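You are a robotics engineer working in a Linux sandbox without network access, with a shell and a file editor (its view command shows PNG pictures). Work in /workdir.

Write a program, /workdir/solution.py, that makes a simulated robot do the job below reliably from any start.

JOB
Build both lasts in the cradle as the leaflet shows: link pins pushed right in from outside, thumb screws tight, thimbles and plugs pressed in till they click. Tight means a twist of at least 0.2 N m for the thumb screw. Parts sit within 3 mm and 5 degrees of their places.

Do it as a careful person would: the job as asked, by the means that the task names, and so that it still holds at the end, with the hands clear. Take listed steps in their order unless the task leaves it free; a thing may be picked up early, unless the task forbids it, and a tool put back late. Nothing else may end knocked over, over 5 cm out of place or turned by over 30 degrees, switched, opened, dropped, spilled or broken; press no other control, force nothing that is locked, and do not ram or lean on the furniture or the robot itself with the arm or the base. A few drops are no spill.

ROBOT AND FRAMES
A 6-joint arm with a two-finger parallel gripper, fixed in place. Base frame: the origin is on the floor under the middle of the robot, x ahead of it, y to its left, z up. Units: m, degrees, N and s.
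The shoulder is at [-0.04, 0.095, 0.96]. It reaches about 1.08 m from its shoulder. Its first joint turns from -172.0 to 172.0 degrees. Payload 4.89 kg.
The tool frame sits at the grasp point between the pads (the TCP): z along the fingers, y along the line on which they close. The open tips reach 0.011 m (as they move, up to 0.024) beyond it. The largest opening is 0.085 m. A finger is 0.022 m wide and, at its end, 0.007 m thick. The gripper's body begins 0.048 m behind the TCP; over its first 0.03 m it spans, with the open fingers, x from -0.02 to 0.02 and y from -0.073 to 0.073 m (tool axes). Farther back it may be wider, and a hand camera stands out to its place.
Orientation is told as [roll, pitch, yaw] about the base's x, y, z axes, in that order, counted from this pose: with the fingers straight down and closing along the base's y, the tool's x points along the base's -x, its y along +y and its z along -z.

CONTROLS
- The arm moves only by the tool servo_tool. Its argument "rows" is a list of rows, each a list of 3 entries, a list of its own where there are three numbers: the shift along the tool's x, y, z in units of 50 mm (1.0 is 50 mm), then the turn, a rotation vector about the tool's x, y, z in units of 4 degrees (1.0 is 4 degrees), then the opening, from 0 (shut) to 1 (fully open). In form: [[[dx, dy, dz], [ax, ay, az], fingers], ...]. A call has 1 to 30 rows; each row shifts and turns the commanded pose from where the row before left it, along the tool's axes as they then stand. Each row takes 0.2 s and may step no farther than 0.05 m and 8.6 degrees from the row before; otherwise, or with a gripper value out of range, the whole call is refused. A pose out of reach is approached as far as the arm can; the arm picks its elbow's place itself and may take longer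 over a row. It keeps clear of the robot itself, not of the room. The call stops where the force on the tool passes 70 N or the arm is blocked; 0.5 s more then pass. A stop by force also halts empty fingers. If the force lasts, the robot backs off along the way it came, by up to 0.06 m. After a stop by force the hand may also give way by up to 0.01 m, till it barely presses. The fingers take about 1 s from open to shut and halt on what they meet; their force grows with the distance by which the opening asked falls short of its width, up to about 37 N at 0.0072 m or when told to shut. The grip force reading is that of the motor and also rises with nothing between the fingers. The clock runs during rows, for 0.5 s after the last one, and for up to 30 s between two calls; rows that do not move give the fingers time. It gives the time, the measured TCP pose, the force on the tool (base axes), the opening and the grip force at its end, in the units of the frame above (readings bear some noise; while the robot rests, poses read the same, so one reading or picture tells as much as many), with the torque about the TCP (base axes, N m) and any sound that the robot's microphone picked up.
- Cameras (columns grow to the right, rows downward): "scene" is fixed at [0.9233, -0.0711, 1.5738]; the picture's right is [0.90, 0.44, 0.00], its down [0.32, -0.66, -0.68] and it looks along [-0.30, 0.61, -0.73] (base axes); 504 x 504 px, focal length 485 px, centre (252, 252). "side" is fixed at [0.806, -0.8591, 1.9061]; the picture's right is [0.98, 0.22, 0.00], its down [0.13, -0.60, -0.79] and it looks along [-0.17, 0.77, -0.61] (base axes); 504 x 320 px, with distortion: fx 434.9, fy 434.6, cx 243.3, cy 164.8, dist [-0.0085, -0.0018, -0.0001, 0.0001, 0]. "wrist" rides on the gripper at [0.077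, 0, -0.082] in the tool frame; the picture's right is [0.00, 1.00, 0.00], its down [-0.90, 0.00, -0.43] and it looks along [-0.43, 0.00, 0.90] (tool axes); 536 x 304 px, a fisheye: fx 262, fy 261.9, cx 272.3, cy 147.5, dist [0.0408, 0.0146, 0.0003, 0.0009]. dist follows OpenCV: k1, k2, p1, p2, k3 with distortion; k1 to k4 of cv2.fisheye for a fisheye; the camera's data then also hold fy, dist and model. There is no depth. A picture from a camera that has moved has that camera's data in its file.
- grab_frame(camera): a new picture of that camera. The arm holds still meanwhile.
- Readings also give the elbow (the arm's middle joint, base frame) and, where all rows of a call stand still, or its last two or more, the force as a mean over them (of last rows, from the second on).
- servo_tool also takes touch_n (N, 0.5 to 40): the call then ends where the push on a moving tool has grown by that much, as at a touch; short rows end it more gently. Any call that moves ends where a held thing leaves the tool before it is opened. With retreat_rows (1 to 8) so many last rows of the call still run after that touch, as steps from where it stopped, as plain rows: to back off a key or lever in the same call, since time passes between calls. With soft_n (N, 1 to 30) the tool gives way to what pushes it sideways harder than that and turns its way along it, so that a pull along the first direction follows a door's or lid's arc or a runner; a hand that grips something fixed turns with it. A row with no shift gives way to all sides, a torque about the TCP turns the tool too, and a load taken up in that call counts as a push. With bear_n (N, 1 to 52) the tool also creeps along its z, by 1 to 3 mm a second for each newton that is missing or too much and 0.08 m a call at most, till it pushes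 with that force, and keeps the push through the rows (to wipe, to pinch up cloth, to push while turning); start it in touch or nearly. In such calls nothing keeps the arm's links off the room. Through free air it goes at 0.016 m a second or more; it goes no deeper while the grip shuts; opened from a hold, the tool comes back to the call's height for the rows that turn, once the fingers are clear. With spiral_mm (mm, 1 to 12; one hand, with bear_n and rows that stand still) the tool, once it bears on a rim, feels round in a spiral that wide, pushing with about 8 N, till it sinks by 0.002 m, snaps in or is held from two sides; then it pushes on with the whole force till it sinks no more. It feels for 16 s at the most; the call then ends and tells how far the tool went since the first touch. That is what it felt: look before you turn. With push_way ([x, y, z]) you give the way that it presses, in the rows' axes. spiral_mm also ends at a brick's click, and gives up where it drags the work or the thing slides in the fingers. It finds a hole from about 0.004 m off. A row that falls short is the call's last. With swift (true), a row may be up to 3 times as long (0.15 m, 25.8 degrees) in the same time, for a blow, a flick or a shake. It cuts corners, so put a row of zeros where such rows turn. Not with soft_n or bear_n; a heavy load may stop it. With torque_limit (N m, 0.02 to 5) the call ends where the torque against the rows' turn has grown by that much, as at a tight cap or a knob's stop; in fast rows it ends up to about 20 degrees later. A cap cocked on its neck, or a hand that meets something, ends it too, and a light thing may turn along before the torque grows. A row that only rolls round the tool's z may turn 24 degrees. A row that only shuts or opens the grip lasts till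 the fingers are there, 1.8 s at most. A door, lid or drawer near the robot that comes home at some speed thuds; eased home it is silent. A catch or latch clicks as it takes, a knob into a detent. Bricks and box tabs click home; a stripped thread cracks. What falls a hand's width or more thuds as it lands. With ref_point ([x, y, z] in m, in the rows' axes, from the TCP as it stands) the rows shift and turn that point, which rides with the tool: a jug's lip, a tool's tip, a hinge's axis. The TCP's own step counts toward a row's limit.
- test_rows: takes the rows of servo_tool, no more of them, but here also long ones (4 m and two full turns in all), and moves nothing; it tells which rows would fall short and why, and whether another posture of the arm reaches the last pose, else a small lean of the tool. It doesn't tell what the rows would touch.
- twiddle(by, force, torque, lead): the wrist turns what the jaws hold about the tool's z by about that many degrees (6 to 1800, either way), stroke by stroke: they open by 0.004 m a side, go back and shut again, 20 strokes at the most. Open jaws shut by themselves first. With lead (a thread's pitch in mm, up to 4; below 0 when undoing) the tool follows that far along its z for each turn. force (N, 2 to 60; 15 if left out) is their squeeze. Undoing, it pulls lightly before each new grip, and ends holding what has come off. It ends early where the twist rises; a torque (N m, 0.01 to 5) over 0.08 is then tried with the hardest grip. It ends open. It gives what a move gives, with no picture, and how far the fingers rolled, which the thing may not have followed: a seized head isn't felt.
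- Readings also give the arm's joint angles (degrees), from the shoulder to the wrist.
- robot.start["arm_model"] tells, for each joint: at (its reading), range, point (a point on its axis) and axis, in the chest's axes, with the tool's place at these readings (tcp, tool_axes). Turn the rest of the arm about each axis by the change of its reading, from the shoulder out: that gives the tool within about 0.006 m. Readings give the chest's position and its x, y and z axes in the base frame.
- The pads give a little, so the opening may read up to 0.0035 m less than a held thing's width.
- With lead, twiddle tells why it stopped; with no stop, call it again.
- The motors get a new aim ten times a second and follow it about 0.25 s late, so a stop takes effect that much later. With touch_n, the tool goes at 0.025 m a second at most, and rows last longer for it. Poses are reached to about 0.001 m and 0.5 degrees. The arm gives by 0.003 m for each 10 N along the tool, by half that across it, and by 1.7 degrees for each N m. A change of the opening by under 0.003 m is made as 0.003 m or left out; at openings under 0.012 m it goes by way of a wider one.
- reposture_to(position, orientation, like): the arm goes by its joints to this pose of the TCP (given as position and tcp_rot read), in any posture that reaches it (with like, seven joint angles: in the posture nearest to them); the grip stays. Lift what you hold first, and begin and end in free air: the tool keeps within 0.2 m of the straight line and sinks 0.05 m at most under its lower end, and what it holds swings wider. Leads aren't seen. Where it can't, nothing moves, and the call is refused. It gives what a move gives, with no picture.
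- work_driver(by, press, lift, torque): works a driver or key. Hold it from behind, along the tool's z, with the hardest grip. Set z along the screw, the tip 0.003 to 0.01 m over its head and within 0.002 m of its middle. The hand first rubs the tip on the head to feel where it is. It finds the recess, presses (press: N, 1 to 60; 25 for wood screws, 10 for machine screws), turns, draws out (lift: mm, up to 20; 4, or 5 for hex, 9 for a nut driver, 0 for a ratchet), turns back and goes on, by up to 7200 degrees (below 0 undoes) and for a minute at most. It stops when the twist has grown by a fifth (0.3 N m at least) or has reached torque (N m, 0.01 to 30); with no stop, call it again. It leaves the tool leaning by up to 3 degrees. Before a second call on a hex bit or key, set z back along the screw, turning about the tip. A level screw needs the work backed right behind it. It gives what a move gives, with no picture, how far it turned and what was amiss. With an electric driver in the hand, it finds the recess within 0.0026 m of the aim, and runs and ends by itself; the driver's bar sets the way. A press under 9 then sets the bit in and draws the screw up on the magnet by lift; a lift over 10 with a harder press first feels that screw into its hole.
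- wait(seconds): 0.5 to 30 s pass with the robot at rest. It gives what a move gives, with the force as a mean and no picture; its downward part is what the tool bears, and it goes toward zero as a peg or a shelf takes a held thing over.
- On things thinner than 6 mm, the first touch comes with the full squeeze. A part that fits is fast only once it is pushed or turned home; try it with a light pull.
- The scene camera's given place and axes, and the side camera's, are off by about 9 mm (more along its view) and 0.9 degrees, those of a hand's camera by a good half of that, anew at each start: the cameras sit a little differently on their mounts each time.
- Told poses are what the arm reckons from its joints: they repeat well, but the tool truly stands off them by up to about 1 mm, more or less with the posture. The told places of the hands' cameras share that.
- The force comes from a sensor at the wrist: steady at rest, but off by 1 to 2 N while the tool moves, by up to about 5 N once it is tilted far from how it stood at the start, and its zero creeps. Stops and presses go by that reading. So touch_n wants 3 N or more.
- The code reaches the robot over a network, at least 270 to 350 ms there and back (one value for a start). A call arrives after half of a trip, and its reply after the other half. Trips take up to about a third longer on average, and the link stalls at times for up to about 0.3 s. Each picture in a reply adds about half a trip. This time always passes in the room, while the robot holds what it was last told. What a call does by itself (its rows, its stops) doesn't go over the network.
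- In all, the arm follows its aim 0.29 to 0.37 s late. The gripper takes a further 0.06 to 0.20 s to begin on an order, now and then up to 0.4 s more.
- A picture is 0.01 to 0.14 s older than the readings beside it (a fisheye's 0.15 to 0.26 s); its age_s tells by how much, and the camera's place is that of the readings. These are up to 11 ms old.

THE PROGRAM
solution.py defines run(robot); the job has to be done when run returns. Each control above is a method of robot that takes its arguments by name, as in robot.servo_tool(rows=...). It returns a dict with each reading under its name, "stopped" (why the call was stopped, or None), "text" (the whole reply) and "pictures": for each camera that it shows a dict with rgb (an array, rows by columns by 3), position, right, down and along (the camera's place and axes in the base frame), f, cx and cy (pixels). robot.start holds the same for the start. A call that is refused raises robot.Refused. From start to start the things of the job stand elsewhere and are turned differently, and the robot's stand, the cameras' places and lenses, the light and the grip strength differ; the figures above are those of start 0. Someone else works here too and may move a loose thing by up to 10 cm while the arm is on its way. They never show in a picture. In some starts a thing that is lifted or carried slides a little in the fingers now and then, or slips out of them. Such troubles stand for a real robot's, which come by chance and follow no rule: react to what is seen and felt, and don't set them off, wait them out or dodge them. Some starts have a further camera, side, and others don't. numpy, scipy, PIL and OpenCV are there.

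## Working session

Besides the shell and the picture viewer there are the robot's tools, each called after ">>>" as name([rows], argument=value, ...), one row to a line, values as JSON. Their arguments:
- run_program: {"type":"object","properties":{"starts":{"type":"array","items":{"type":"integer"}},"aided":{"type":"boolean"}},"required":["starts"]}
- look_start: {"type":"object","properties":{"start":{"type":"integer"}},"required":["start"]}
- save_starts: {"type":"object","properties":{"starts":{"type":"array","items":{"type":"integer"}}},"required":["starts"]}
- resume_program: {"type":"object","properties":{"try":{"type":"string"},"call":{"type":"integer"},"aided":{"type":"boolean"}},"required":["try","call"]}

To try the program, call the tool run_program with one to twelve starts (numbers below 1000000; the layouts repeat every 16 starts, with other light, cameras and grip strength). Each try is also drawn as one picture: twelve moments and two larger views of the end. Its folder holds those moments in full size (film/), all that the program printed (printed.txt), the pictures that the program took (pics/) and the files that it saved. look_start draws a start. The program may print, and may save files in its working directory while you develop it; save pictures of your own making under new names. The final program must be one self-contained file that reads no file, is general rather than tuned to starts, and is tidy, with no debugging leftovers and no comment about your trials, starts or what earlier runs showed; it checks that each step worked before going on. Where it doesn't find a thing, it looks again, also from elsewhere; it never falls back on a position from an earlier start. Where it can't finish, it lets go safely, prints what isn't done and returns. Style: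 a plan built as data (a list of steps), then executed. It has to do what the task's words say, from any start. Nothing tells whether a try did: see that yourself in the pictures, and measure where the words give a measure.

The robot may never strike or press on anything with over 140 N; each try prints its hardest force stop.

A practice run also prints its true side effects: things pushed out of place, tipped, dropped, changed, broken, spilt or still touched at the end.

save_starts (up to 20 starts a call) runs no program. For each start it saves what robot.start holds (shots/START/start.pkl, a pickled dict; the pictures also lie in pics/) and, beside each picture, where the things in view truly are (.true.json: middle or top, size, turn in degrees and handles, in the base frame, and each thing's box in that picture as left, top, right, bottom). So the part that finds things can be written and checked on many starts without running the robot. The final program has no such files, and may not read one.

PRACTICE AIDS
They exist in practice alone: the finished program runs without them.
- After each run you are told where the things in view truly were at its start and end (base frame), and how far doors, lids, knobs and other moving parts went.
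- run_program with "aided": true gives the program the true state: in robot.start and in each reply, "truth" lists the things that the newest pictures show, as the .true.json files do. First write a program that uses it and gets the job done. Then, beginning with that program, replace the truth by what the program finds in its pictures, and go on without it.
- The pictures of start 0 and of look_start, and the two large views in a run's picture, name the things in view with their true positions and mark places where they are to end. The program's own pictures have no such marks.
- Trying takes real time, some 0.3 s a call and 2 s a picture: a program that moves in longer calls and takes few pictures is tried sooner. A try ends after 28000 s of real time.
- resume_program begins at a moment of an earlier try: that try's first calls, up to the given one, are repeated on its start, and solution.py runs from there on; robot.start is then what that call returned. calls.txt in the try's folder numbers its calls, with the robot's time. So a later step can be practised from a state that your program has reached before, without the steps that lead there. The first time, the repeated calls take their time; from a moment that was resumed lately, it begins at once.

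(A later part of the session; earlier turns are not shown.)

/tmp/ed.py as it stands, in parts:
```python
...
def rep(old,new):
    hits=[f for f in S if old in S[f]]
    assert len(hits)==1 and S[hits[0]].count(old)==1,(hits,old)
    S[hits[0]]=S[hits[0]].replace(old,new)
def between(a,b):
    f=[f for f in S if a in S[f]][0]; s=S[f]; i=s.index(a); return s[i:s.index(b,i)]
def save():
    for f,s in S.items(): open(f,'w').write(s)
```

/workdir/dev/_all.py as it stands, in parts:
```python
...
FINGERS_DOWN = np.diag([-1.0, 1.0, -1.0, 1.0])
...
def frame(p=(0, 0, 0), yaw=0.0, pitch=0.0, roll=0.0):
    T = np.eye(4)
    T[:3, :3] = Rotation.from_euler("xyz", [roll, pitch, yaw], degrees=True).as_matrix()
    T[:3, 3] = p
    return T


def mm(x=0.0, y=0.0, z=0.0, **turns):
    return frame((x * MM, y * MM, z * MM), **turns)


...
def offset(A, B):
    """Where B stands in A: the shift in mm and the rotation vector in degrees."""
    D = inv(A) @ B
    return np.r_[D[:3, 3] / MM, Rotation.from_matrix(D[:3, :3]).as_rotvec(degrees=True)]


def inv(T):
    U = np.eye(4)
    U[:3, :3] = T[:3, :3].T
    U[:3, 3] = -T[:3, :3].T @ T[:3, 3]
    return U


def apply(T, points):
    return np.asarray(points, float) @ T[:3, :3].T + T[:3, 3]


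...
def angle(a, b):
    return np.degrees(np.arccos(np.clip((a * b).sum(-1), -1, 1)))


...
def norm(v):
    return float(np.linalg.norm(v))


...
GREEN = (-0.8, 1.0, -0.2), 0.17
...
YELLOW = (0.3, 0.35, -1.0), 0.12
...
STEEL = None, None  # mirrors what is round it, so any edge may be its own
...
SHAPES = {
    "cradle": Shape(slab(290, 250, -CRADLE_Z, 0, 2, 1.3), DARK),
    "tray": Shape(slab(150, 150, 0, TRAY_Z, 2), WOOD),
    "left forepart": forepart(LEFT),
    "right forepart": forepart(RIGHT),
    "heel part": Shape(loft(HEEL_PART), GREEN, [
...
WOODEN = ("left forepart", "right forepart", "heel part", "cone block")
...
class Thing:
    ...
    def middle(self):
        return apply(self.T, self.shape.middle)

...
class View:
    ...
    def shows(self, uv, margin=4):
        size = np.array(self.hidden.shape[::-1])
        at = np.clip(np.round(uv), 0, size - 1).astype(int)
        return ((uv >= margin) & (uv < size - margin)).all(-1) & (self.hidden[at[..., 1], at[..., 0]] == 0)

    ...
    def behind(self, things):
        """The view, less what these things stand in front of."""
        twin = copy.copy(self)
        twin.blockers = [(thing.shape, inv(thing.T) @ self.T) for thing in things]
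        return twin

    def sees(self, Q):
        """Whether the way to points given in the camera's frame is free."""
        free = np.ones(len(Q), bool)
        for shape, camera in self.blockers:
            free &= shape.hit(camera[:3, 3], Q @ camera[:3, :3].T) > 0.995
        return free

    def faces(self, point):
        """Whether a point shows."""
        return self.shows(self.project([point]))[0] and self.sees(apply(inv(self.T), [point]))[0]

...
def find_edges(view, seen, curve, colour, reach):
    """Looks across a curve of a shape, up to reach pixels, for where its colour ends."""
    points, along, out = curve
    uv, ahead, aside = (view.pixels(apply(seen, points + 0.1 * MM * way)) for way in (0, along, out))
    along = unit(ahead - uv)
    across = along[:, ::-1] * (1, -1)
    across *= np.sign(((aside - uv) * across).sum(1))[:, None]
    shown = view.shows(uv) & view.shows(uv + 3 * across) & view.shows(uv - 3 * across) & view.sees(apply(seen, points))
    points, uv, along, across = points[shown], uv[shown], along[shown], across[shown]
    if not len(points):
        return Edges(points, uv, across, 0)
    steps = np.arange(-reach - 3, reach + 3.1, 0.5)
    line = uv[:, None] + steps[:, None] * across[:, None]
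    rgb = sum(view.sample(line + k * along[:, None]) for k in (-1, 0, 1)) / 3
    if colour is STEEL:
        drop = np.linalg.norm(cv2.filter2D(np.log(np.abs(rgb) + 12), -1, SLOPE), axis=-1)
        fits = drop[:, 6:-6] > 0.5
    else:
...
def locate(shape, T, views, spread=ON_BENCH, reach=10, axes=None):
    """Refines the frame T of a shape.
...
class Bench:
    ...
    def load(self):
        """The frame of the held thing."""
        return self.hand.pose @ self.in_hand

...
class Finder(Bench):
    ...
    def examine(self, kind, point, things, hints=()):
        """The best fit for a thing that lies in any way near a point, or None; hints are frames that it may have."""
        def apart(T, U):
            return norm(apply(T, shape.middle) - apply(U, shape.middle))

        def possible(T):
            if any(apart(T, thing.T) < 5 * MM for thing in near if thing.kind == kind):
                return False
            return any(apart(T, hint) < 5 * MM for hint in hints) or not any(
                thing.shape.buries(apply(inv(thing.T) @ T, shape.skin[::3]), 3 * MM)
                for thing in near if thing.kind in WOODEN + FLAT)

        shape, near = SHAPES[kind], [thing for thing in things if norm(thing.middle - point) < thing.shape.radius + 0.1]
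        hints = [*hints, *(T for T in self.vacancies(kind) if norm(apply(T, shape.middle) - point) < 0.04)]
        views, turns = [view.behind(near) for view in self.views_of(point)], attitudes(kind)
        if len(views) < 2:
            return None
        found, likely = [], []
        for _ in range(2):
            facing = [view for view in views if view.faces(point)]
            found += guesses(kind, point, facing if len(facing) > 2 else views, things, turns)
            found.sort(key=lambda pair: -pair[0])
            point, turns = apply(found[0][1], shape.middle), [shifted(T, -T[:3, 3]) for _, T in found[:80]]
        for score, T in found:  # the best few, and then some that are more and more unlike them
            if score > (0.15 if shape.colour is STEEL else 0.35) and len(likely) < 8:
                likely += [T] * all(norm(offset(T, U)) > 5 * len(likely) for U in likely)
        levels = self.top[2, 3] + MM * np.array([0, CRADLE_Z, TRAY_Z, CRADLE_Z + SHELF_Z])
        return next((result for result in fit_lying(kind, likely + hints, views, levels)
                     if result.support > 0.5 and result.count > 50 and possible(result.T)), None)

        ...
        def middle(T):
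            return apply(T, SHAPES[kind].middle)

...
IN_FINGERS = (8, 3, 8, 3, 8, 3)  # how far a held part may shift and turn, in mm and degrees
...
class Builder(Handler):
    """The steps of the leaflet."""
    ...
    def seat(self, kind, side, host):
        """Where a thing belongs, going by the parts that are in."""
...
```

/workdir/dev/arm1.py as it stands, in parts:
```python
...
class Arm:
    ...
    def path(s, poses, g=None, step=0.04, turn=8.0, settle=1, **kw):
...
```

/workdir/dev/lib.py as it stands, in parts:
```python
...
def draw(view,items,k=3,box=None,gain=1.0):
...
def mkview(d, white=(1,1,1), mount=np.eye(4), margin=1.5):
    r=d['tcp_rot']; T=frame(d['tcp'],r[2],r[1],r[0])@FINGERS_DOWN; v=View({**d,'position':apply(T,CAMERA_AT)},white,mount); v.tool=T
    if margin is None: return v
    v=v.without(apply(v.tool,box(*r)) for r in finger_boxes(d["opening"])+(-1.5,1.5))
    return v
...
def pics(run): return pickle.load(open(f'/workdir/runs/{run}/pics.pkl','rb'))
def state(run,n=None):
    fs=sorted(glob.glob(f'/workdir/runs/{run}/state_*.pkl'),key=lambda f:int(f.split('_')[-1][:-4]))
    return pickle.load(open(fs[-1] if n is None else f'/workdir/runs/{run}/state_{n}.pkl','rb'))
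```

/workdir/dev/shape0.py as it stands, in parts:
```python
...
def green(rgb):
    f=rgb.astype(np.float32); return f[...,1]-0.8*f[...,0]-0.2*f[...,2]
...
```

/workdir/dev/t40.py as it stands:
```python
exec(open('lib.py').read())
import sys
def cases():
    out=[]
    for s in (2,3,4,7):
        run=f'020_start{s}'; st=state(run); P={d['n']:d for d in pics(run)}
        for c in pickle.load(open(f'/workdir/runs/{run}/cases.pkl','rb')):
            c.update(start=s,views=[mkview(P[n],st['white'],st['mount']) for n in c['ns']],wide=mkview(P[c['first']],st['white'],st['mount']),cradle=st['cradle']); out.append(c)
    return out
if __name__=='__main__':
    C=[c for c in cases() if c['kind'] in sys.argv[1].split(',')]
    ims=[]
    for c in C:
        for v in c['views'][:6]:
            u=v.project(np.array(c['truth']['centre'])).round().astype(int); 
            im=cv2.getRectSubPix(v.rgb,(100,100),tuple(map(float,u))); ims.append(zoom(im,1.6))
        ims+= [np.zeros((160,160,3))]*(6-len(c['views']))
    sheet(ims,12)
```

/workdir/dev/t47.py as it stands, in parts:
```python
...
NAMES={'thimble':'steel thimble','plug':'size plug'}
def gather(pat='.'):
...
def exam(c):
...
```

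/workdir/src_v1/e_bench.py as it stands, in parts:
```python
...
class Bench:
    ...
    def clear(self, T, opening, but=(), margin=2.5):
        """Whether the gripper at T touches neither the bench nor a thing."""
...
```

```bash
cd /workdir; cat dev/drop.py; grep -h SLID runs/0*/log.txt | sed 's/  HELD //' | sort | head -60; ls dev | tr '\n' ' '
```

```text
# ---- lab: let go of the load on purpose part of the way, to practise the recovery
DROP = dict(p=0.0, steps=(), kinds=None, seed=0)
_move = Bench.move
_done = set()
def move(self, *goals, **options):
    if sys._getframe(1).f_code.co_name == 'carry' and CUR['step'] not in _done:
        _done.add(CUR['step'])
        rng = np.random.default_rng([int(abs(self.cradle[0, 3])*1e5), CUR['step'], DROP['seed']])
        if CUR['step'] in DROP['steps'] or (rng.random() < DROP['p'] and (DROP['kinds'] is None or self.held.kind in DROP['kinds'])):
            k = int(np.clip(rng.uniform(0.1, 1.1)*len(goals), 2, len(goals)-1)); h = self.hand
            _move(self, *goals[:k], **options, rest=0)
            m = apply(self.load, self.held.shape.middle); log('DROP', self.held.kind, f'[{CUR["spy"].n}]', k, len(goals), 'at', _c(m))
            h.go(goals[k], opening=min(0.085, self.width+0.012), rest=3); h.grip(0); h.slipped = True
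            raise Trouble('dropped for practice')
    _move(self, *goals, **options)
Bench.move = move
cone block [230] truth-belief in tool [-0.6  0.1  7. ] tilt 2 SLID
cone block [243] truth-belief in tool [ 3.6 -0.4  4.1] tilt 2 SLID
cone block [243] truth-belief in tool [-0.1  0.5  3.8] tilt 0 SLID
cone block [245] truth-belief in tool [3.8 1.8 3.4] tilt 1 SLID
cone block [250] truth-belief in tool [ 2.9 -0.3  4.5] tilt 3 SLID
cone block [250] truth-belief in tool [ 4.9 -1.4  4.3] tilt 2 SLID
cone block [252] truth-belief in tool [4.3 0.  1.5] tilt 0 SLID
cone block [254] truth-belief in tool [3.3 0.3 4.6] tilt 3 SLID
cone block [255] truth-belief in tool [3.5 0.5 4. ] tilt 0 SLID
cone block [256] truth-belief in tool [ 3.5 -0.8  1.8] tilt 2 SLID
cone block [257] truth-belief in tool [-1.   1.7  3.7] tilt 1 SLID
cone block [260] truth-belief in tool [2.8 0.2 5.2] tilt 0 SLID
cone block [260] truth-belief in tool [3.7 0.4 4.7] tilt 4 SLID
cone block [262] truth-belief in tool [ 3.6 -0.5  1.2] tilt 1 SLID
cone block [264] truth-belief in tool [1.9 0.3 4.6] tilt 0 SLID
cone block [265] truth-belief in tool [2.3 0.1 2.1] tilt 2 SLID
cone block [268] truth-belief in tool [ 3.2 -0.7  3.6] tilt 1 SLID
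cone block [269] truth-belief in tool [3.6 0.7 4.4] tilt 1 SLID
cone block [270] truth-belief in tool [1.9 0.1 5.3] tilt 0 SLID
cone block [273] truth-belief in tool [ 1.6 -1.5  5. ] tilt 1 SLID
cone block [273] truth-belief in tool [ 6.1 -0.3  1.7] tilt 1 SLID
cone block [277] truth-belief in tool [5.6 0.7 1.5] tilt 1 SLID
cone block [278] truth-belief in tool [ 3.4 -1.8  3.9] tilt 2 SLID
cone block [278] truth-belief in tool [7.1 0.3 2.3] tilt 0 SLID
cone block [282] truth-belief in tool [ 2.7 -1.6  4.9] tilt 1 SLID
cone block [283] truth-belief in tool [ 4.6 -1.6  4.4] tilt 2 SLID
cone block [289] truth-belief in tool [ 0.3 -2.6 -0.4] tilt 0 SLID
cone block [290] truth-belief in tool [ 3.8 -1.5  4.2] tilt 2 SLID
cone block [291] truth-belief in tool [ 6.3 -0.6  3.3] tilt 4 SLID
cone block [296] truth-belief in tool [ 4.3 -2.2  4.1] tilt 2 SLID
cone block [302] truth-belief in tool [ 4.3 -1.9  4.5] tilt 1 SLID
cone block [303] truth-belief in tool [ 2.5 -1.9  6.4] tilt 1 SLID
cone block [309] truth-belief in tool [ 4.2 -1.6  4. ] tilt 2 SLID
cone block [314] truth-belief in tool [ 3.4 -1.7  1.8] tilt 1 SLID
cone block [322] truth-belief in tool [ 7.1 -1.9  1.9] tilt 7 SLID
cone block [341] truth-belief in tool [-1.3 -2.   4.5] tilt 3 SLID
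heel part [131] truth-belief in tool [-2.3 -2.9  4.9] tilt 2 SLID
heel part [146] truth-belief in tool [ 1.9  0.3 20.8] tilt 1 SLID
heel part [151] truth-belief in tool [-1.  -1.6 -1.8] tilt 2 SLID
heel part [57] truth-belief in tool [-0.4  0.6 16.7] tilt 0 SLID
heel part [57] truth-belief in tool [-0.5 -0.4  2.8] tilt 2 SLID
heel part [61] truth-belief in tool [ 0.9  2.6 -0.4] tilt 1 SLID
heel part [72] truth-belief in tool [-1.3 -0.9  5.1] tilt 1 SLID
heel part [83] truth-belief in tool [-12.7   1.1  21.6] tilt 42 SLID
heel part [86] truth-belief in tool [-3.6 -3.2  7.7] tilt 4 SLID
heel part [88] truth-belief in tool [-0.8 -1.9 -1.4] tilt 1 SLID
heel part [93] truth-belief in tool [-3.1 -2.2  7.6] tilt 2 SLID
left forepart [29] truth-belief in tool [-2.1  1.3 -0.7] tilt 0 SLID
left forepart [50] truth-belief in tool [-3.5  1.   0.3] tilt 0 SLID
link pin [165] truth-belief in tool [-0.4  0.8  2.8] tilt 87 SLID
link pin [204] truth-belief in tool [ 0.8 -0.1  2.6] tilt 86 SLID
link pin [210] truth-belief in tool [  2.1   0.2 -10.1] tilt 111 SLID
link pin [239] truth-belief in tool [ 0.2 -0.1  3.5] tilt 85 SLID
link pin [263] truth-belief in tool [ 0.8 -0.3  2.7] tilt 86 SLID
link pin [413] truth-belief in tool [-1.2 -0.4  2.5] tilt 86 SLID
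link pin [418] truth-belief in tool [ 4.7  1.4 -3.5] tilt 107 SLID
link pin [491] truth-belief in tool [ 3.1  1.3 -3.3] tilt 107 SLID
link plate [103] truth-belief in tool [-0.5 -0.1  5.9] tilt 0 SLID
link plate [159] truth-belief in tool [-0.4 -1.2  4.7] tilt 1 SLID
link plate [165] truth-belief in tool [ 0.4 -1.   4.9] tilt 0 SLID
_all.py arm0.py arm1.py cal0.py cal6.py calb0.py calb6.py carve.pkl carve.py cfg.py clean_035.py cradles.pkl cu.py drop.py ex1.py ex10.py ex2.py ex3.py ex4.py ex5.py ex6.py ex7.py ex8.py ex9.py fallback_025.py fit0.py fitshape.py geo.py he0.npy he6.npy lab.py lib.py probes.py rect.py runall.sh sh.py shape0.py shape_cone.pkl shape_fore.pkl shape_heel.pkl slides.py spy.py survey0.pkl survey6.pkl t1.py t10.py t11.py t12.py t13.py t14.py t14b.py t15.py t16.py t17.py t2.py t20.py t21.py t22.py t3.py t30.py t31.py t4.py t40.py t41.py t42.py t43.py t44.py t45.py t46.py t47.py t5.py t50.py t51.py t52.py t6.py t60.py t61.py t62.py t63.py t64.py t65.py t66.py t67.py t68.py t69.py t7.py t70.py t71.py t8.py t9.py tr.py trace.py view.py x1.py x2.py 
```

```bash
cd /workdir/runs/035_start67; python - <<'E'
import json,glob,os,cv2,numpy as np
fs=sorted(glob.glob('pics/*_wrist.json'),key=lambda f:int(os.path.basename(f).split('_')[0]))
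calls=[l.split() for l in open('calls.txt')]
G=[c[0] for c in calls if 'grab_frame' in c[-1]]
m={int(g):f for f,g in zip(fs[1:],G)}
print([(k,os.path.basename(v)) for k,v in m.items() if 38<k<95])
print([c[:2] for c in calls[38:56]])
ims=[cv2.imread(m[k].replace('json','png')) for k in (41,44,56,62,64,68)]
cv2.imwrite('/tmp/v.png',np.vstack([np.hstack(ims[i:i+2]) for i in range(0,6,2)]))
E
```

```text
[(39, '053_wrist.json'), (41, '055_wrist.json'), (44, '059_wrist.json'), (52, '069_wrist.json'), (54, '072_wrist.json'), (56, '074_wrist.json'), (58, '077_wrist.json'), (60, '079_wrist.json'), (62, '082_wrist.json'), (64, '084_wrist.json'), (66, '087_wrist.json'), (68, '089_wrist.json'), (70, '092_wrist.json'), (72, '094_wrist.json'), (74, '097_wrist.json'), (83, '108_wrist.json'), (86, '111_wrist.json'), (88, '114_wrist.json'), (94, '120_wrist.json')]
[['39', '100.3'], ['40', '104.5'], ['41', '104.8'], ['42', '110.7'], ['43', '112.9'], ['44', '113.2'], ['45', '118.6'], ['46', '120.4'], ['47', '122.2'], ['48', '124.5'], ['49', '126.3'], ['50', '127.8'], ['51', '132.2'], ['52', '132.5'], ['53', '136.7'], ['54', '137.0'], ['55', '141.3'], ['56', '141.7']]
```

View /tmp/v.png

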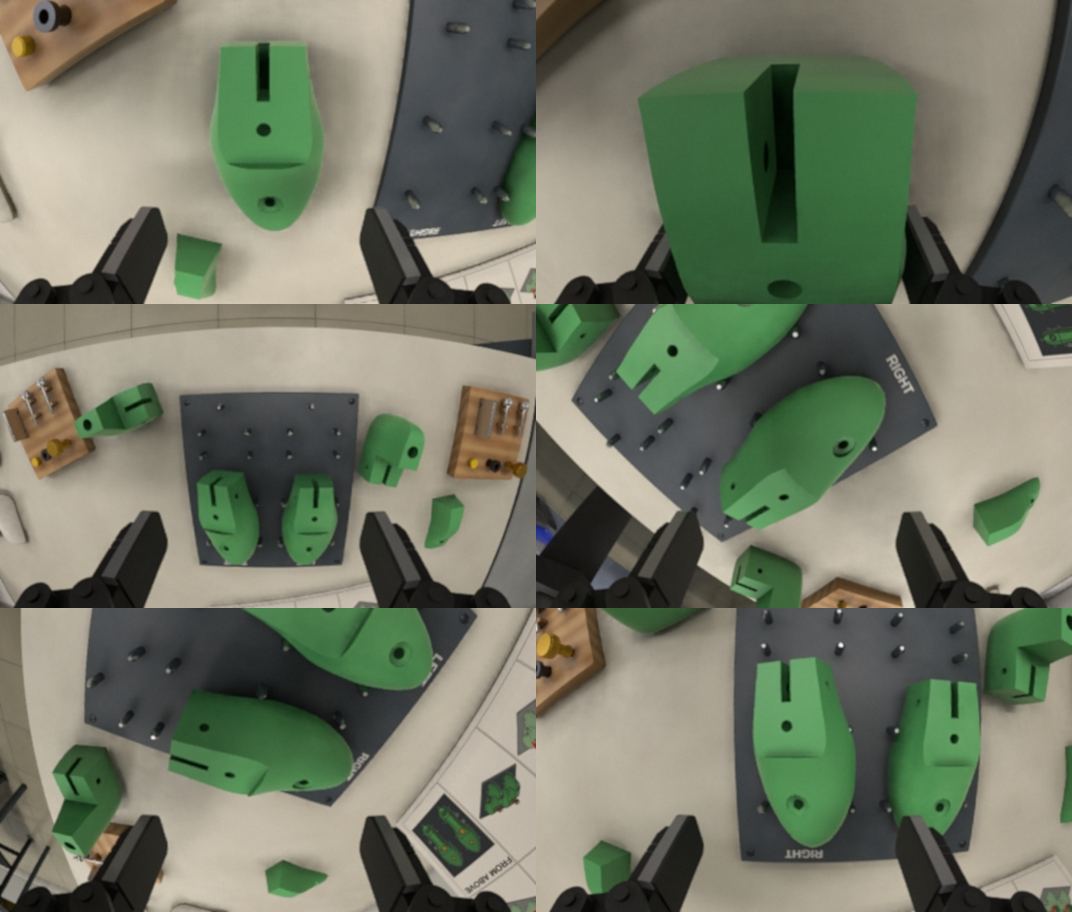

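```bash
cd /workdir/dev; grep -l cases.pkl *.py; head -50 t67.py; echo ------; head -40 t68.py; echo -----; head -40 t69.py; echo ----; head -40 t70.py; cat lib.py | head -40; cat /tmp/ed.py
```

```text
t40.py
t47.py
t67.py
t68.py
t69.py
t70.py
trace.py
x2.py
# watch_load strategies, offline
exec(open('lib.py').read())
import os,sys
cases=[]
for d in sorted(glob.glob('../runs/02[3-9]_*')+glob.glob('../runs/030_*')):
    run=os.path.basename(d)
    if not os.path.exists(d+'/pics.pkl'): continue
    try: s=state(run); P=pics(run)
    except Exception as e: continue
    last=None
    for p in P:
        if p.get('who')=='take': last=p
        elif p.get('who')=='build_in' and p.get('held') in WOODEN and last is not None and last.get('held')==p['held'] and p['truth']:
            cases.append((run,s['white'],s['mount'],last,p)); last=None
print(len(cases))
pickle.dump(cases,open('/tmp/watch_cases.pkl','wb'))
------
exec(open('lib.py').read())
cases=pickle.load(open('/tmp/watch_cases.pkl','rb'))
SP=(8,3,8,3,8,3)
def err(kind,T,truth):
    m=apply(T,SHAPES[kind].middle); t=min((t for t in truth if t['name']==kind),key=lambda t:norm(m-t['centre']))
    return norm(m-t['centre'])*1e3, wrap(heading(T)-t['yaw']), angle(T[:3,2],Z), t['tilt']
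rows=[]
for run,white,mount,p1,p2 in cases:
    kind=p2['held']; sh=SHAPES[kind]; v1,v2=mkview(p1,white,mount),mkview(p2,white,mount); ih=p2['in_hand']
    if not any(t['name']==kind for t in p2['truth']): continue
    out={}
    e0=err(kind,v2.tool@ih,p2['truth'])
    r1={k:locate(sh,v1.tool@ih,[v1],SP,k) for k in (2,3,6)}
    r2={(a,k):locate(sh,v2.tool@inv(v1.tool)@r1[a].T,[v2],SP,k) for a in (2,3,6) for k in (2,3,6,16)}
    rows.append(dict(run=run,n=p2['n'],kind=kind,e0=e0,r1=r1,r2=r2,ih=ih,t1=v1.tool,t2=v2.tool,truth=p2['truth']))
pickle.dump([{**r,'r1':{k:vars(v) for k,v in r['r1'].items()},'r2':{k:vars(v) for k,v in r['r2'].items()}} for r in rows],open('/tmp/watch_rows.pkl','wb'))
for r in rows:
    a=r['r2'][6,16]
    if np.abs(a.values).max()>1.3 or r['e0'][0]>2.2 or r['e0'][3]>0:
        print(r['run'],r['n'],r['kind'],'e0',np.round(r['e0'],1))
        print('    take',*[f"[{k}] {v.values.round(1)} s={v.support:.2f} n={v.count}" for k,v in r['r1'].items() if k!=2])
        for key in ((6,16),(3,3),(3,16)):
            v=r['r2'][key]; seen0=inv(r['t1'])@r['r1'][key[0]].T; new=v.T@inv(seen0)@r['ih']
            print('    watch',key,v.values.round(1),f"s={v.support:.2f} n={v.count}",'->',np.round(err(r['kind'],new,r['truth']),1))
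-----
exec(open('lib.py').read())
cases=pickle.load(open('/tmp/watch_cases.pkl','rb'))
rows={(r['run'],r['n']):r for r in pickle.load(open('/tmp/watch_rows.pkl','rb'))}
out=[]
for run,white,mount,p1,p2 in cases:
    r=rows.get((run,p2['n']))
    if not r: continue
    sh=SHAPES[r['kind']]; v2=mkview(p2,white,mount); seen=inv(r['t1'])@r['r1'][3]['T']
    f=[locate(sh,v2.tool@U,[v2],(s,)*6,2).support for s in (0.02,0.1,0.2) for U in (r['ih'],seen)]
    w=r['r2'][3,16]
    out.append((w['support']-f[4],run,p2['n'],r['kind'],np.round(r['e0'],1),np.round(f,2),round(w['support'],2),w['values'].round(1)))
for o in sorted(out,key=lambda o:-o[0])[:10]: print(round(o[0],2),*o[1:])
----
exec(open('lib.py').read())
s=state('032_start40',312); C=pickle.load(open('../runs/032_start40/cases.pkl','rb'))[0]
things=[Thing(k,T) for k,T in C['things']]; top=s['cradle']@mm(z=-CRADLE_Z); room=Obstacles(top,things,[]); T=C['T']
print(T, top[2,3])
for level,att in enumerate(HANDLING['plug'].rests):
    goals=[resting('plug',a,room) for a in att]
    g=list(itertools.islice(possible_grips('plug',T,goals,room,False),0,25)); print(level,len(g))
    for twin,grip,rest in g[:6]: print('  ',grip.width,grip.cost,angle((twin@grip.T)[:3,2],-Z).round(),angle((rest@grip.T)[:3,2],-Z).round())
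# why not
grips=grips_of('plug'); n=Counter()
for twin in twins('plug',T):
  for goal in goals:
    for grip in grips:
        e,l=(angle((U@grip.T)[:3,2],-Z) for U in (twin,goal)); sl=abs(90-angle((twin@grip.T)[:3,1],Z))
        if max(e,l)>=STEEPEST or sl>=46: continue
        n[grip.lowest(twin)>top[2,3]+GROUND_GAP, grip.lowest(goal)>top[2,3]+GROUND_GAP, grip.has_room(twin,room), not grip.fouls(SHAPES['plug'])]+=1
print(n)
import glob as _g
exec(compile(''.join(open(f).read() for f in sorted(_g.glob('/workdir/src/[a-z]_*.py'))),'/workdir/dev/_all.py','exec'))
open('/workdir/dev/_all.py','w').write(''.join(open(f).read() for f in sorted(_g.glob('/workdir/src/[a-z]_*.py'))))
import pickle, time, glob
from view import *
np.set_printoptions(precision=2,suppress=True,linewidth=200)
def draw(view,items,k=3,box=None,gain=1.0):
    im=np.ascontiguousarray(np.clip(zoom(view.rgb*gain,k),0,255).astype(np.uint8))
    for shape,T in items:
        eye=apply(inv(T),view.T[:3,3])
        for c,col in ((shape.outline(eye),(255,0,0)),(shape.rims(eye),(255,255,0))):
            if len(c[0]):
                uv=view.project(apply(T,c[0]))
                for p,ok in zip(uv,view.shows(uv)): cv2.circle(im,tuple(np.round((p+.5)*k-.5).astype(int)),1,col if ok else (0,0,255),-1)
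    return im if box is None else im[int(box[1]*k):int(box[3]*k),int(box[0]*k):int(box[2]*k)]
def mkview(d, white=(1,1,1), mount=np.eye(4), margin=1.5):
    r=d['tcp_rot']; T=frame(d['tcp'],r[2],r[1],r[0])@FINGERS_DOWN; v=View({**d,'position':apply(T,CAMERA_AT)},white,mount); v.tool=T
    if margin is None: return v
    v=v.without(apply(v.tool,box(*r)) for r in finger_boxes(d["opening"])+(-1.5,1.5))
    return v
def pose_of(kind,T): return np.r_[apply(T,SHAPES[kind].middle)*1000,heading(T)]
def pics(run): return pickle.load(open(f'/workdir/runs/{run}/pics.pkl','rb'))
def state(run,n=None):
    fs=sorted(glob.glob(f'/workdir/runs/{run}/state_*.pkl'),key=lambda f:int(f.split('_')[-1][:-4]))
    return pickle.load(open(fs[-1] if n is None else f'/workdir/runs/{run}/state_{n}.pkl','rb'))
import glob
S={f:open(f).read() for f in sorted(glob.glob('/workdir/src/*.py'))}
def rep(old,new):
    hits=[f for f in S if old in S[f]]
    assert len(hits)==1 and S[hits[0]].count(old)==1,(hits,old)
    S[hits[0]]=S[hits[0]].replace(old,new)
def between(a,b):
    f=[f for f in S if a in S[f]][0]; s=S[f]; i=s.index(a); return s[i:s.index(b,i)]
def save():
    for f,s in S.items(): open(f,'w').write(s)
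```

```bash
cd /workdir/dev; cat t47.py; echo -----; cat x2.py | head -40; nproc; ls ../runs/*/cases.pkl | wc -l
```

```text
exec(open('t40.py').read().split("if __name__")[0])
import os
NAMES={'thimble':'steel thimble','plug':'size plug'}
def gather(pat='.'):
    out=[]; rng=np.random.default_rng(0)
    for c in cases() if re.match(pat,'20/') or pat.startswith('20') else ():
        things=[Thing(k,T) for k,T,_ in c['things']]+[Thing('peg',c['cradle']@mm(x,y)) for x,y in PEGS]
        out.append(dict(tag=f"20/{c['start']}",kind=c['kind'],point=np.array(c['truth']['centre'])+rng.normal(0,.004,3),things=things,views=c['views'],hints=[],truth=[c['truth']],cradle=c['cradle']))
    for run in sorted(os.path.basename(f) for f in glob.glob('../runs/023_*') if re.match(pat,'23/'+f.split('start')[1]+'/')):
        P=pics(run); n0=0; seen=set(); prev=''; st=state(run)
        for l in open(f'../runs/{run}/log.txt'):
            if l.startswith('== STEP'): s=state(run,int(l.split('[')[1].split(']')[0])); side=1 if 'left' in l else -1
            if 'picture' in l: last=int(l.split()[-1])
            if l.startswith('  guess') and not prev.startswith('  guess'):
                kind=l.split('guess ')[1].split(' near')[0]; p=np.array(eval(l.split('near ')[1].split(' views')[0]))
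                key=(kind,s['index'],tuple(p//25))
                if key not in seen:
                    seen.add(key); th=[Thing(d['kind'],d['T'],built=d['built']) for d in s['things']]
                    th.remove(max([t for t in th if t.kind==kind and not t.built],key=lambda t:side*t.middle@s['cradle'][:3,1]))
                    out.append(dict(tag=f"23/{run[9:]}/{P[last]['n']}",kind=kind,point=apply(s['cradle'],p*MM),things=th,views=[mkview(d,st['white'],st['mount']) for d in P[last-5:last+1]],hints=[],truth=P[last]['truth'],cradle=s['cradle']))
            prev=l
    for f in sorted(glob.glob('../runs/*/cases.pkl')):
        run=f.split('/')[2]
        if run<'024' or not re.match('/'.join(pat.split('/')[:2]),f'{run[1:3]}/{run[9:]}/'): continue
        P=pics(run); st=state(run); seen=set()
        for c in pickle.load(open(f,'rb')):
            key=(c['kind'],tuple(c['point']//0.025))
            if key in seen: continue
            seen.add(key)
            out.append(dict(tag=f"{run[1:3]}/{run[9:]}/{c['last']}",kind=c['kind'],point=c['point'],things=[Thing(*t) for t in c['things']],hints=c['hints'],truth=c['truth'],cradle=st['cradle'],views=[mkview(d,st['white'],st['mount']) for d in P if c['first']<d['n']<=c['last']]))
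    return out
def exam(c):
    f=Finder(None); f.cradle=c['cradle']; f.views_of=lambda p:c['views']
    if not any(t.kind=='pin support' for t in c['things']):
        c['things']+=[Thing(k,t.T@U,t,U) for t in c['things'] if t.kind=='tray' for k,U in TRAY_FITTINGS]
    for t in c['things']:
        for tr in c['things']:
            if tr.kind=='tray':
                for k,U in IN_TRAY:
                    if k==t.kind and norm(offset(tr.T@U,t.T))<1: t.tray,t.in_tray=tr,U
    f.things=c['things']
    return f.examine(c['kind'],c['point'],c['things'],c['hints'])
_fl=fit_lying; LAST={}
def fit_lying(*a):
    r=_fl(*a); LAST['r']=r[0] if r else None; return r
_gs=guesses
def guesses(*a):
    r=_gs(*a); LAST['g']=max(x[0] for x in r); LAST['v']=len(a[2]); return r
if __name__=='__main__':
    for c in gather(*sys.argv[2:3]):
        if c['kind'] not in sys.argv[1] or (len(sys.argv)>2 and not re.match(sys.argv[2],c['tag'])): continue
        LAST.clear(); r=exam(c); q=r or LAST.get('r'); s=f"{c['tag']} {c['kind'][-5:]} {(apply(inv(c['cradle']),c['point'])*1e3).round().astype(int).tolist()} g={LAST['g']:.2f}/{LAST['v']}"
        if q:
            m=apply(q.T,SHAPES[c['kind']].middle); tr=[t for t in c['truth'] if t['name']==NAMES.get(c['kind'],c['kind'])]
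            e=min(((m-t['centre'])*1e3 for t in tr),key=norm)
            s+=f" {'OK' if r else 'no'} s={q.support:.2f} n={q.count} {'flat' if q.values[2]==0 else ''} e={e.round(1).tolist() if norm(e)<30 else '-'}"
        print(s,flush=True)
-----
STOP=8
def AFTER(b):
    h=b.hand; spy=CUR['spy']; rng=np.random.default_rng(int(abs(b.cradle[0,3])*1e5))
    cases=[]
    kinds=['link plate','link pin','thumb screw','thimble','plug']
    order=[(k,1) for k in kinds]+[(k,-1) for k in kinds]+[('cone block',1),('cone block',-1)]
    places={1:[(-20,95,65),(30,110,25),(-70,95,30),(60,175,20),(-90,165,30)], -1:[(-20,-95,65),(30,-75,70),(-70,-110,30),(60,-175,20),(-90,-165,30)]}
    for s in places: rng.shuffle(places[s])
    for kind,side in order:
        try:
            b.fetch(kind,side,b.nominal(side)@mm(0,0,100))
        except Trouble as e:
            h.grip(0.04); h.go(b.raised(h.aim)); continue
        t=b.held
        x,y,z=places[side].pop() if kind!='cone block' else (-10,side*rng.uniform(75,100),75)
        T=b.cradle@mm(x,y,0,yaw=rng.uniform(-40,40),pitch=rng.uniform(-12,12))@frame(-t.shape.middle)
        tool=T@inv(b.in_hand)
        low=min(apply(T,t.shape.corners)[:,2].min(),apply(tool,box((-11,11),(-20,20),(24,)))[:,2].min())
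        tool=shifted(tool,Z*(b.cradle[2,3]+z*MM-low))
        for _ in range(30):
            if b.clear(tool,0.05,but=[t],margin=6): break
            tool=shifted(tool,0.004*Z)
        b.travel(tool); m=apply(b.load,t.shape.middle); b.held=None
        h.grip(HANDLING[kind].opening*MM); h.go(b.raised(h.aim),opening=0.085); b.things.remove(t)
        b.look_from(vantage(m*(1,1,0)+Z*0.76,0.3,heading(b.cradle),10)); first=spy.n
        tr=_truth_of(kind,m); c=np.array(tr['centre']); log('DROPPED',kind,(x,y,z),'->',(apply(inv(b.cradle),c)*1000).round(),tr['tilt'])
        ns=[]
        for yaw,pitch in ((0,25),(0,-15),(65,-15),(125,-10),(-65,-15),(-125,-10)):
            T=b.raised(vantage(c,0.22,heading(b.cradle)+yaw,pitch))
            if not in_reach(T) or apply(inv(b.cradle),T[:3,3]+T[:3,:3]@CAMERA_AT)[0]>0.2: continue
            b.look_from(T); ns.append(spy.n)
        cases.append(dict(kind=kind,first=first,ns=ns,drop=m,truth=_truth_of(kind,c),things=[(q.kind,q.T.copy(),q.built) for q in b.things]))
        pickle.dump(cases,open('cases.pkl','wb')); spy.save()
2
34
```

```bash
cd /workdir/dev; grep "== STEP" ../runs/036_start67/log.txt | tail -2; cat > t72.py <<'E'
exec(open('t47.py').read().split("if __name__=='__main__':\n    for c in gather")[0])
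import json
from PIL import Image
def clean_pics(run, ref):
    """call number -> picture dict, for a run without spy"""
    d=pics(ref)[0]; r=d['tcp_rot']; tool=frame(d['tcp'],r[2],r[1],r[0])@FINGERS_DOWN
    def cam(d):
        T=frame(d['position']); T[:3,:3]=Rotation.from_matrix(np.array([d['right'],d['down'],d['along']]).T).as_matrix(); return T
    rel=inv(cam(d))@tool
    fs=sorted(glob.glob(f'../runs/{run}/pics/*_wrist.json'),key=lambda f:int(os.path.basename(f).split('_')[0]))
    G=[int(l.split()[0]) for l in open(f'../runs/{run}/calls.txt') if 'grab_frame' in l]
    out={}
    for f,g in zip(fs[1:],G):
        p=json.load(open(f)); p['rgb']=np.array(Image.open(f.replace('json','png')).convert('RGB')); T=cam(p)@rel
        p.update(tcp=T[:3,3],tcp_rot=Rotation.from_matrix((T@FINGERS_DOWN)[:3,:3]).as_euler('xyz',degrees=True),opening=0.0853,n=g); out[g]=p
    return out
def cases67():
    P=clean_pics('035_start67','036_start67'); s=state('036_start67'); out=[]
    th=[Thing(d['kind'],d['T'],built=d['built'],side=d['side']) for d in s['things']]
    th.remove(max([t for t in th if t.kind=='cone block'],key=lambda t:t.middle@s['cradle'][:3,1]))
    b=Builder(None); b.cradle,b.things=s['cradle'],th; seat=b.seat('cone block',1,'joint')
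    for first in (283,296,309,322):
      for hints in ([],[seat]):
        views=[mkview(P[n],s['white'],s['mount']) for n in range(first,first+12,2)]
        A=sum(np.eye(3)-np.outer(v.told[:3,2],v.told[:3,2]) for v in views); B=sum((np.eye(3)-np.outer(v.told[:3,2],v.told[:3,2]))@v.told[:3,3] for v in views)
        point=np.linalg.solve(A,B)
        if hints and norm(point-apply(seat,SHAPES['cone block'].middle))>0.06: continue
        out.append(dict(tag=f'35/67/{first}{"h"*len(hints)}',kind='cone block',point=point,things=list(th),views=views,hints=hints,cradle=s['cradle'],truth=[dict(name='cone block',centre=np.array([.484,.603,.824]))]))
    return out
def show(c):
    LAST.clear(); r=exam(c); q=r or LAST.get('r'); s=f"{c['tag']} {c['kind'][-5:]} {(apply(inv(c['cradle']),c['point'])*1e3).round().astype(int).tolist()} g={LAST['g']:.2f}/{LAST['v']}"
    if q:
        m=apply(q.T,SHAPES[c['kind']].middle); tr=[t for t in c['truth'] if t['name']==NAMES.get(c['kind'],c['kind'])]
        e=min(((m-t['centre'])*1e3 for t in tr),key=norm,default=np.ones(3)*99)
        s+=f" {'OK' if r else 'no'} s={q.support:.2f} n={q.count} {'flat' if q.values[2]==0 else ''} e={e.round(1).tolist() if norm(e)<30 else '-'} tilt={angle(q.T[:3,2],Z):.0f}"
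    print(s,flush=True); return r
if __name__=='__main__':
    for c in cases67() if sys.argv[1]=='67' else [c for c in gather() if c['kind'] in WOODEN]: show(c)
E
export OMP_NUM_THREADS=1; (timeout 550 python t72.py 67 > /tmp/b67.txt 2>&1 &) ; timeout 560 python t72.py all > /tmp/ball.txt 2>&1; cat /tmp/b67.txt /tmp/ball.txt
```

```text
== STEP 11 [206] push in the right rear pin
== STEP 12 [225] set on the left cone block
35/67/283 block [-24, 64, 85] g=0.16/6
35/67/283h block [-24, 64, 85] g=0.16/6 no s=0.42 n=349  e=[1.1, 0.5, -2.2] tilt=4
35/67/296 block [-8, 139, 34] g=0.10/6
35/67/309 block [-3, 4, 34] g=0.21/6
35/67/322 block [36, 85, 69] g=0.16/4
35/67/322h block [36, 85, 69] g=0.16/4 no s=0.40 n=346  e=[1.1, 0.2, -2.2] tilt=4
20/2 block [-28, 201, 10] g=1.28/6 OK s=0.94 n=666  e=[0.0, -0.8, 0.7] tilt=114
20/2 block [-12, -264, 13] g=1.38/6 OK s=0.93 n=641 flat e=[-0.1, -0.8, -1.1] tilt=112
20/4 block [10, 198, 7] g=1.31/6 OK s=0.91 n=653 flat e=[1.1, 0.3, -0.2] tilt=150
23/12/57 epart [40, 60, 29] g=1.34/6 OK s=0.98 n=1222 flat e=[-0.8, -0.5, 0.5] tilt=0
23/2/85  part [-100, 135, 17] g=1.28/6 OK s=0.96 n=1084  e=[1.0, -0.0, 0.6] tilt=15
23/7/109 epart [35, -55, 21] g=1.31/6 OK s=0.96 n=1230 flat e=[-0.5, -1.0, 0.2] tilt=0
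23/7/229  part [-75, -60, 25] g=0.95/6 OK s=0.81 n=947 flat e=[0.5, 0.0, 0.2] tilt=0
23/9/57 epart [40, 55, 29] g=1.38/6 OK s=0.98 n=1211 flat e=[0.5, 0.0, 0.7] tilt=0
23/9/149  part [-80, -70, 17] g=1.23/6 OK s=0.88 n=888  e=[0.9, 0.0, 0.5] tilt=85
24/10/128  part [-70, -135, 17] g=1.29/6 OK s=0.96 n=1115  e=[-0.1, -0.0, -1.1] tilt=7
24/11/107  part [-75, 55, 25] g=0.97/6 OK s=0.87 n=930 flat e=[0.2, -1.2, 0.3] tilt=0
24/5/96 epart [50, -145, 21] g=1.46/6 OK s=0.99 n=1303  e=[-0.1, -0.5, 0.7] tilt=8
24/5/152  part [-75, 130, 17] g=1.26/6 OK s=0.95 n=1162  e=[0.6, 0.1, 0.8] tilt=12
24/5/219  part [-105, -80, 17] g=1.35/6 OK s=0.93 n=1288  e=[0.2, 0.8, 1.0] tilt=28
24/6/105  part [-75, 60, 25] g=0.95/6 OK s=0.85 n=1009 flat e=[0.4, 0.3, 0.6] tilt=0
24/6/654 block [35, 150, 14] g=1.42/6 OK s=0.99 n=844  e=[0.1, 0.7, -0.3] tilt=8
24/8/73 epart [35, -135, 21] g=1.40/6 OK s=0.99 n=1258  e=[0.1, 0.4, 0.3] tilt=9
24/8/128  part [-75, 60, 25] g=0.95/6 OK s=0.83 n=938 flat e=[0.4, 0.9, 0.9] tilt=0
```

```bash
cd /workdir; cp -r src dev/src_035; python - <<'E'
exec(open('/tmp/ed.py').read())
rep(between('    def sees(self, Q):','    def faces('),'''    def sees(self, Q, colour=None):
        """Whether the way to points given in the camera's frame is free; green ones don't show before green."""
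        free = np.ones(len(Q), bool)
        for shape, camera in self.blockers:
            hit = shape.hit(camera[:3, 3], Q @ camera[:3, :3].T)
            free &= np.isinf(hit) if shape.colour is colour is GREEN else hit > 0.995
        return free

''')
rep('''    shown = view.shows(uv) & view.shows(uv + 3 * across) & view.shows(uv - 3 * across) & view.sees(apply(seen, points))
''','''    shown = view.shows(uv) & view.shows(uv + 3 * across) & view.shows(uv - 3 * across)
    shown &= view.sees(apply(seen, points), colour)
''')
rep("if score > (0.15 if shape.colour is STEEL else 0.35) and len(likely) < 8:","if score > (0.35 if shape.colour is YELLOW else 0.15 if shape.colour is STEEL else 0.08) and len(likely) < 8:")
save()
E
cd dev; export OMP_NUM_THREADS=1; timeout 550 python t72.py 67
```

```text
35/67/283 block [-24, 64, 85] g=0.16/6 OK s=0.88 n=315  e=[1.3, 0.7, -2.3] tilt=4
35/67/283h block [-24, 64, 85] g=0.16/6 OK s=0.89 n=316  e=[1.2, 0.6, -2.2] tilt=4
35/67/296 block [-8, 139, 34] g=0.10/6 no s=0.37 n=70  e=- tilt=96
35/67/309 block [-3, 4, 34] g=0.21/6 no s=0.37 n=97  e=- tilt=115
35/67/322 block [36, 85, 69] g=0.16/4 OK s=0.94 n=331  e=[1.1, 0.3, -2.3] tilt=4
35/67/322h block [36, 85, 69] g=0.16/4 OK s=0.94 n=332  e=[1.1, 0.3, -2.3] tilt=4
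```

```bash
cd /workdir/dev; cat > t73.py <<'E'
exec(open('t72.py').read().split("if __name__=='__main__':\n    for c in cases67")[0])
P=clean_pics('035_start67','036_start67'); s=state('036_start67'); sh=SHAPES['cone block']
ih=[p for p in pics('036_start67') if p.get('held')=='cone block'][-1]['in_hand']
v1=mkview({**P[266],'opening':0.041},s['white'],s['mount']); v2=mkview({**P[268],'opening':0.0365},s['white'],s['mount'])
r1=locate(sh,v1.tool@ih,[v1],IN_FINGERS,3); print(r1.values,r1.support); seen=inv(v1.tool)@r1.T
print('unmoved',locate(sh,v2.tool@ih,[v2],(0.2,)*6,2).support)
ims=[]
th=[Thing(d['kind'],d['T']) for d in s['things'] if d['built']]
for v in (v2,v2.behind(th)):
  for dz in (0,8,16,24):
    r=locate(sh,v.tool@mm(z=dz)@seen,[v],IN_FINGERS,16); print(dz,offset(v.tool@seen@frame(sh.middle),r.T@frame(sh.middle)).round(1),round(r.support,2),r.count)
    ims.append(draw(v,[(sh,r.T)],2,(170,60,370,304)))
Image.fromarray(np.vstack([np.hstack(ims[:4]),np.hstack(ims[4:])])).save('/tmp/v.png')
E
python t73.py
```

```text
[ 1.92  0.02  1.19  0.24  0.05 -0.57] 0.9615384615384616
unmoved 0.0
0 [  5.3   1.7 -16.3   0.7   1.9   2.7] 0.89 126
8 [  5.3   1.7 -16.3   0.7   1.9   2.7] 0.89 126
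16 [  5.3   1.7 -16.4   0.8   1.8   2.7] 0.89 124
24 [  5.4   1.6 -16.4   0.8   1.8   2.7] 0.89 127
0 [  5.5   1.6 -16.3   0.8   2.    2.6] 0.97 123
8 [  5.4   1.7 -16.4   0.8   1.8   2.7] 0.99 118
16 [  5.4   1.6 -16.5   0.8   1.8   2.7] 0.99 119
24 [  5.5   1.5 -16.5   1.    1.9   2.6] 0.95 106
```

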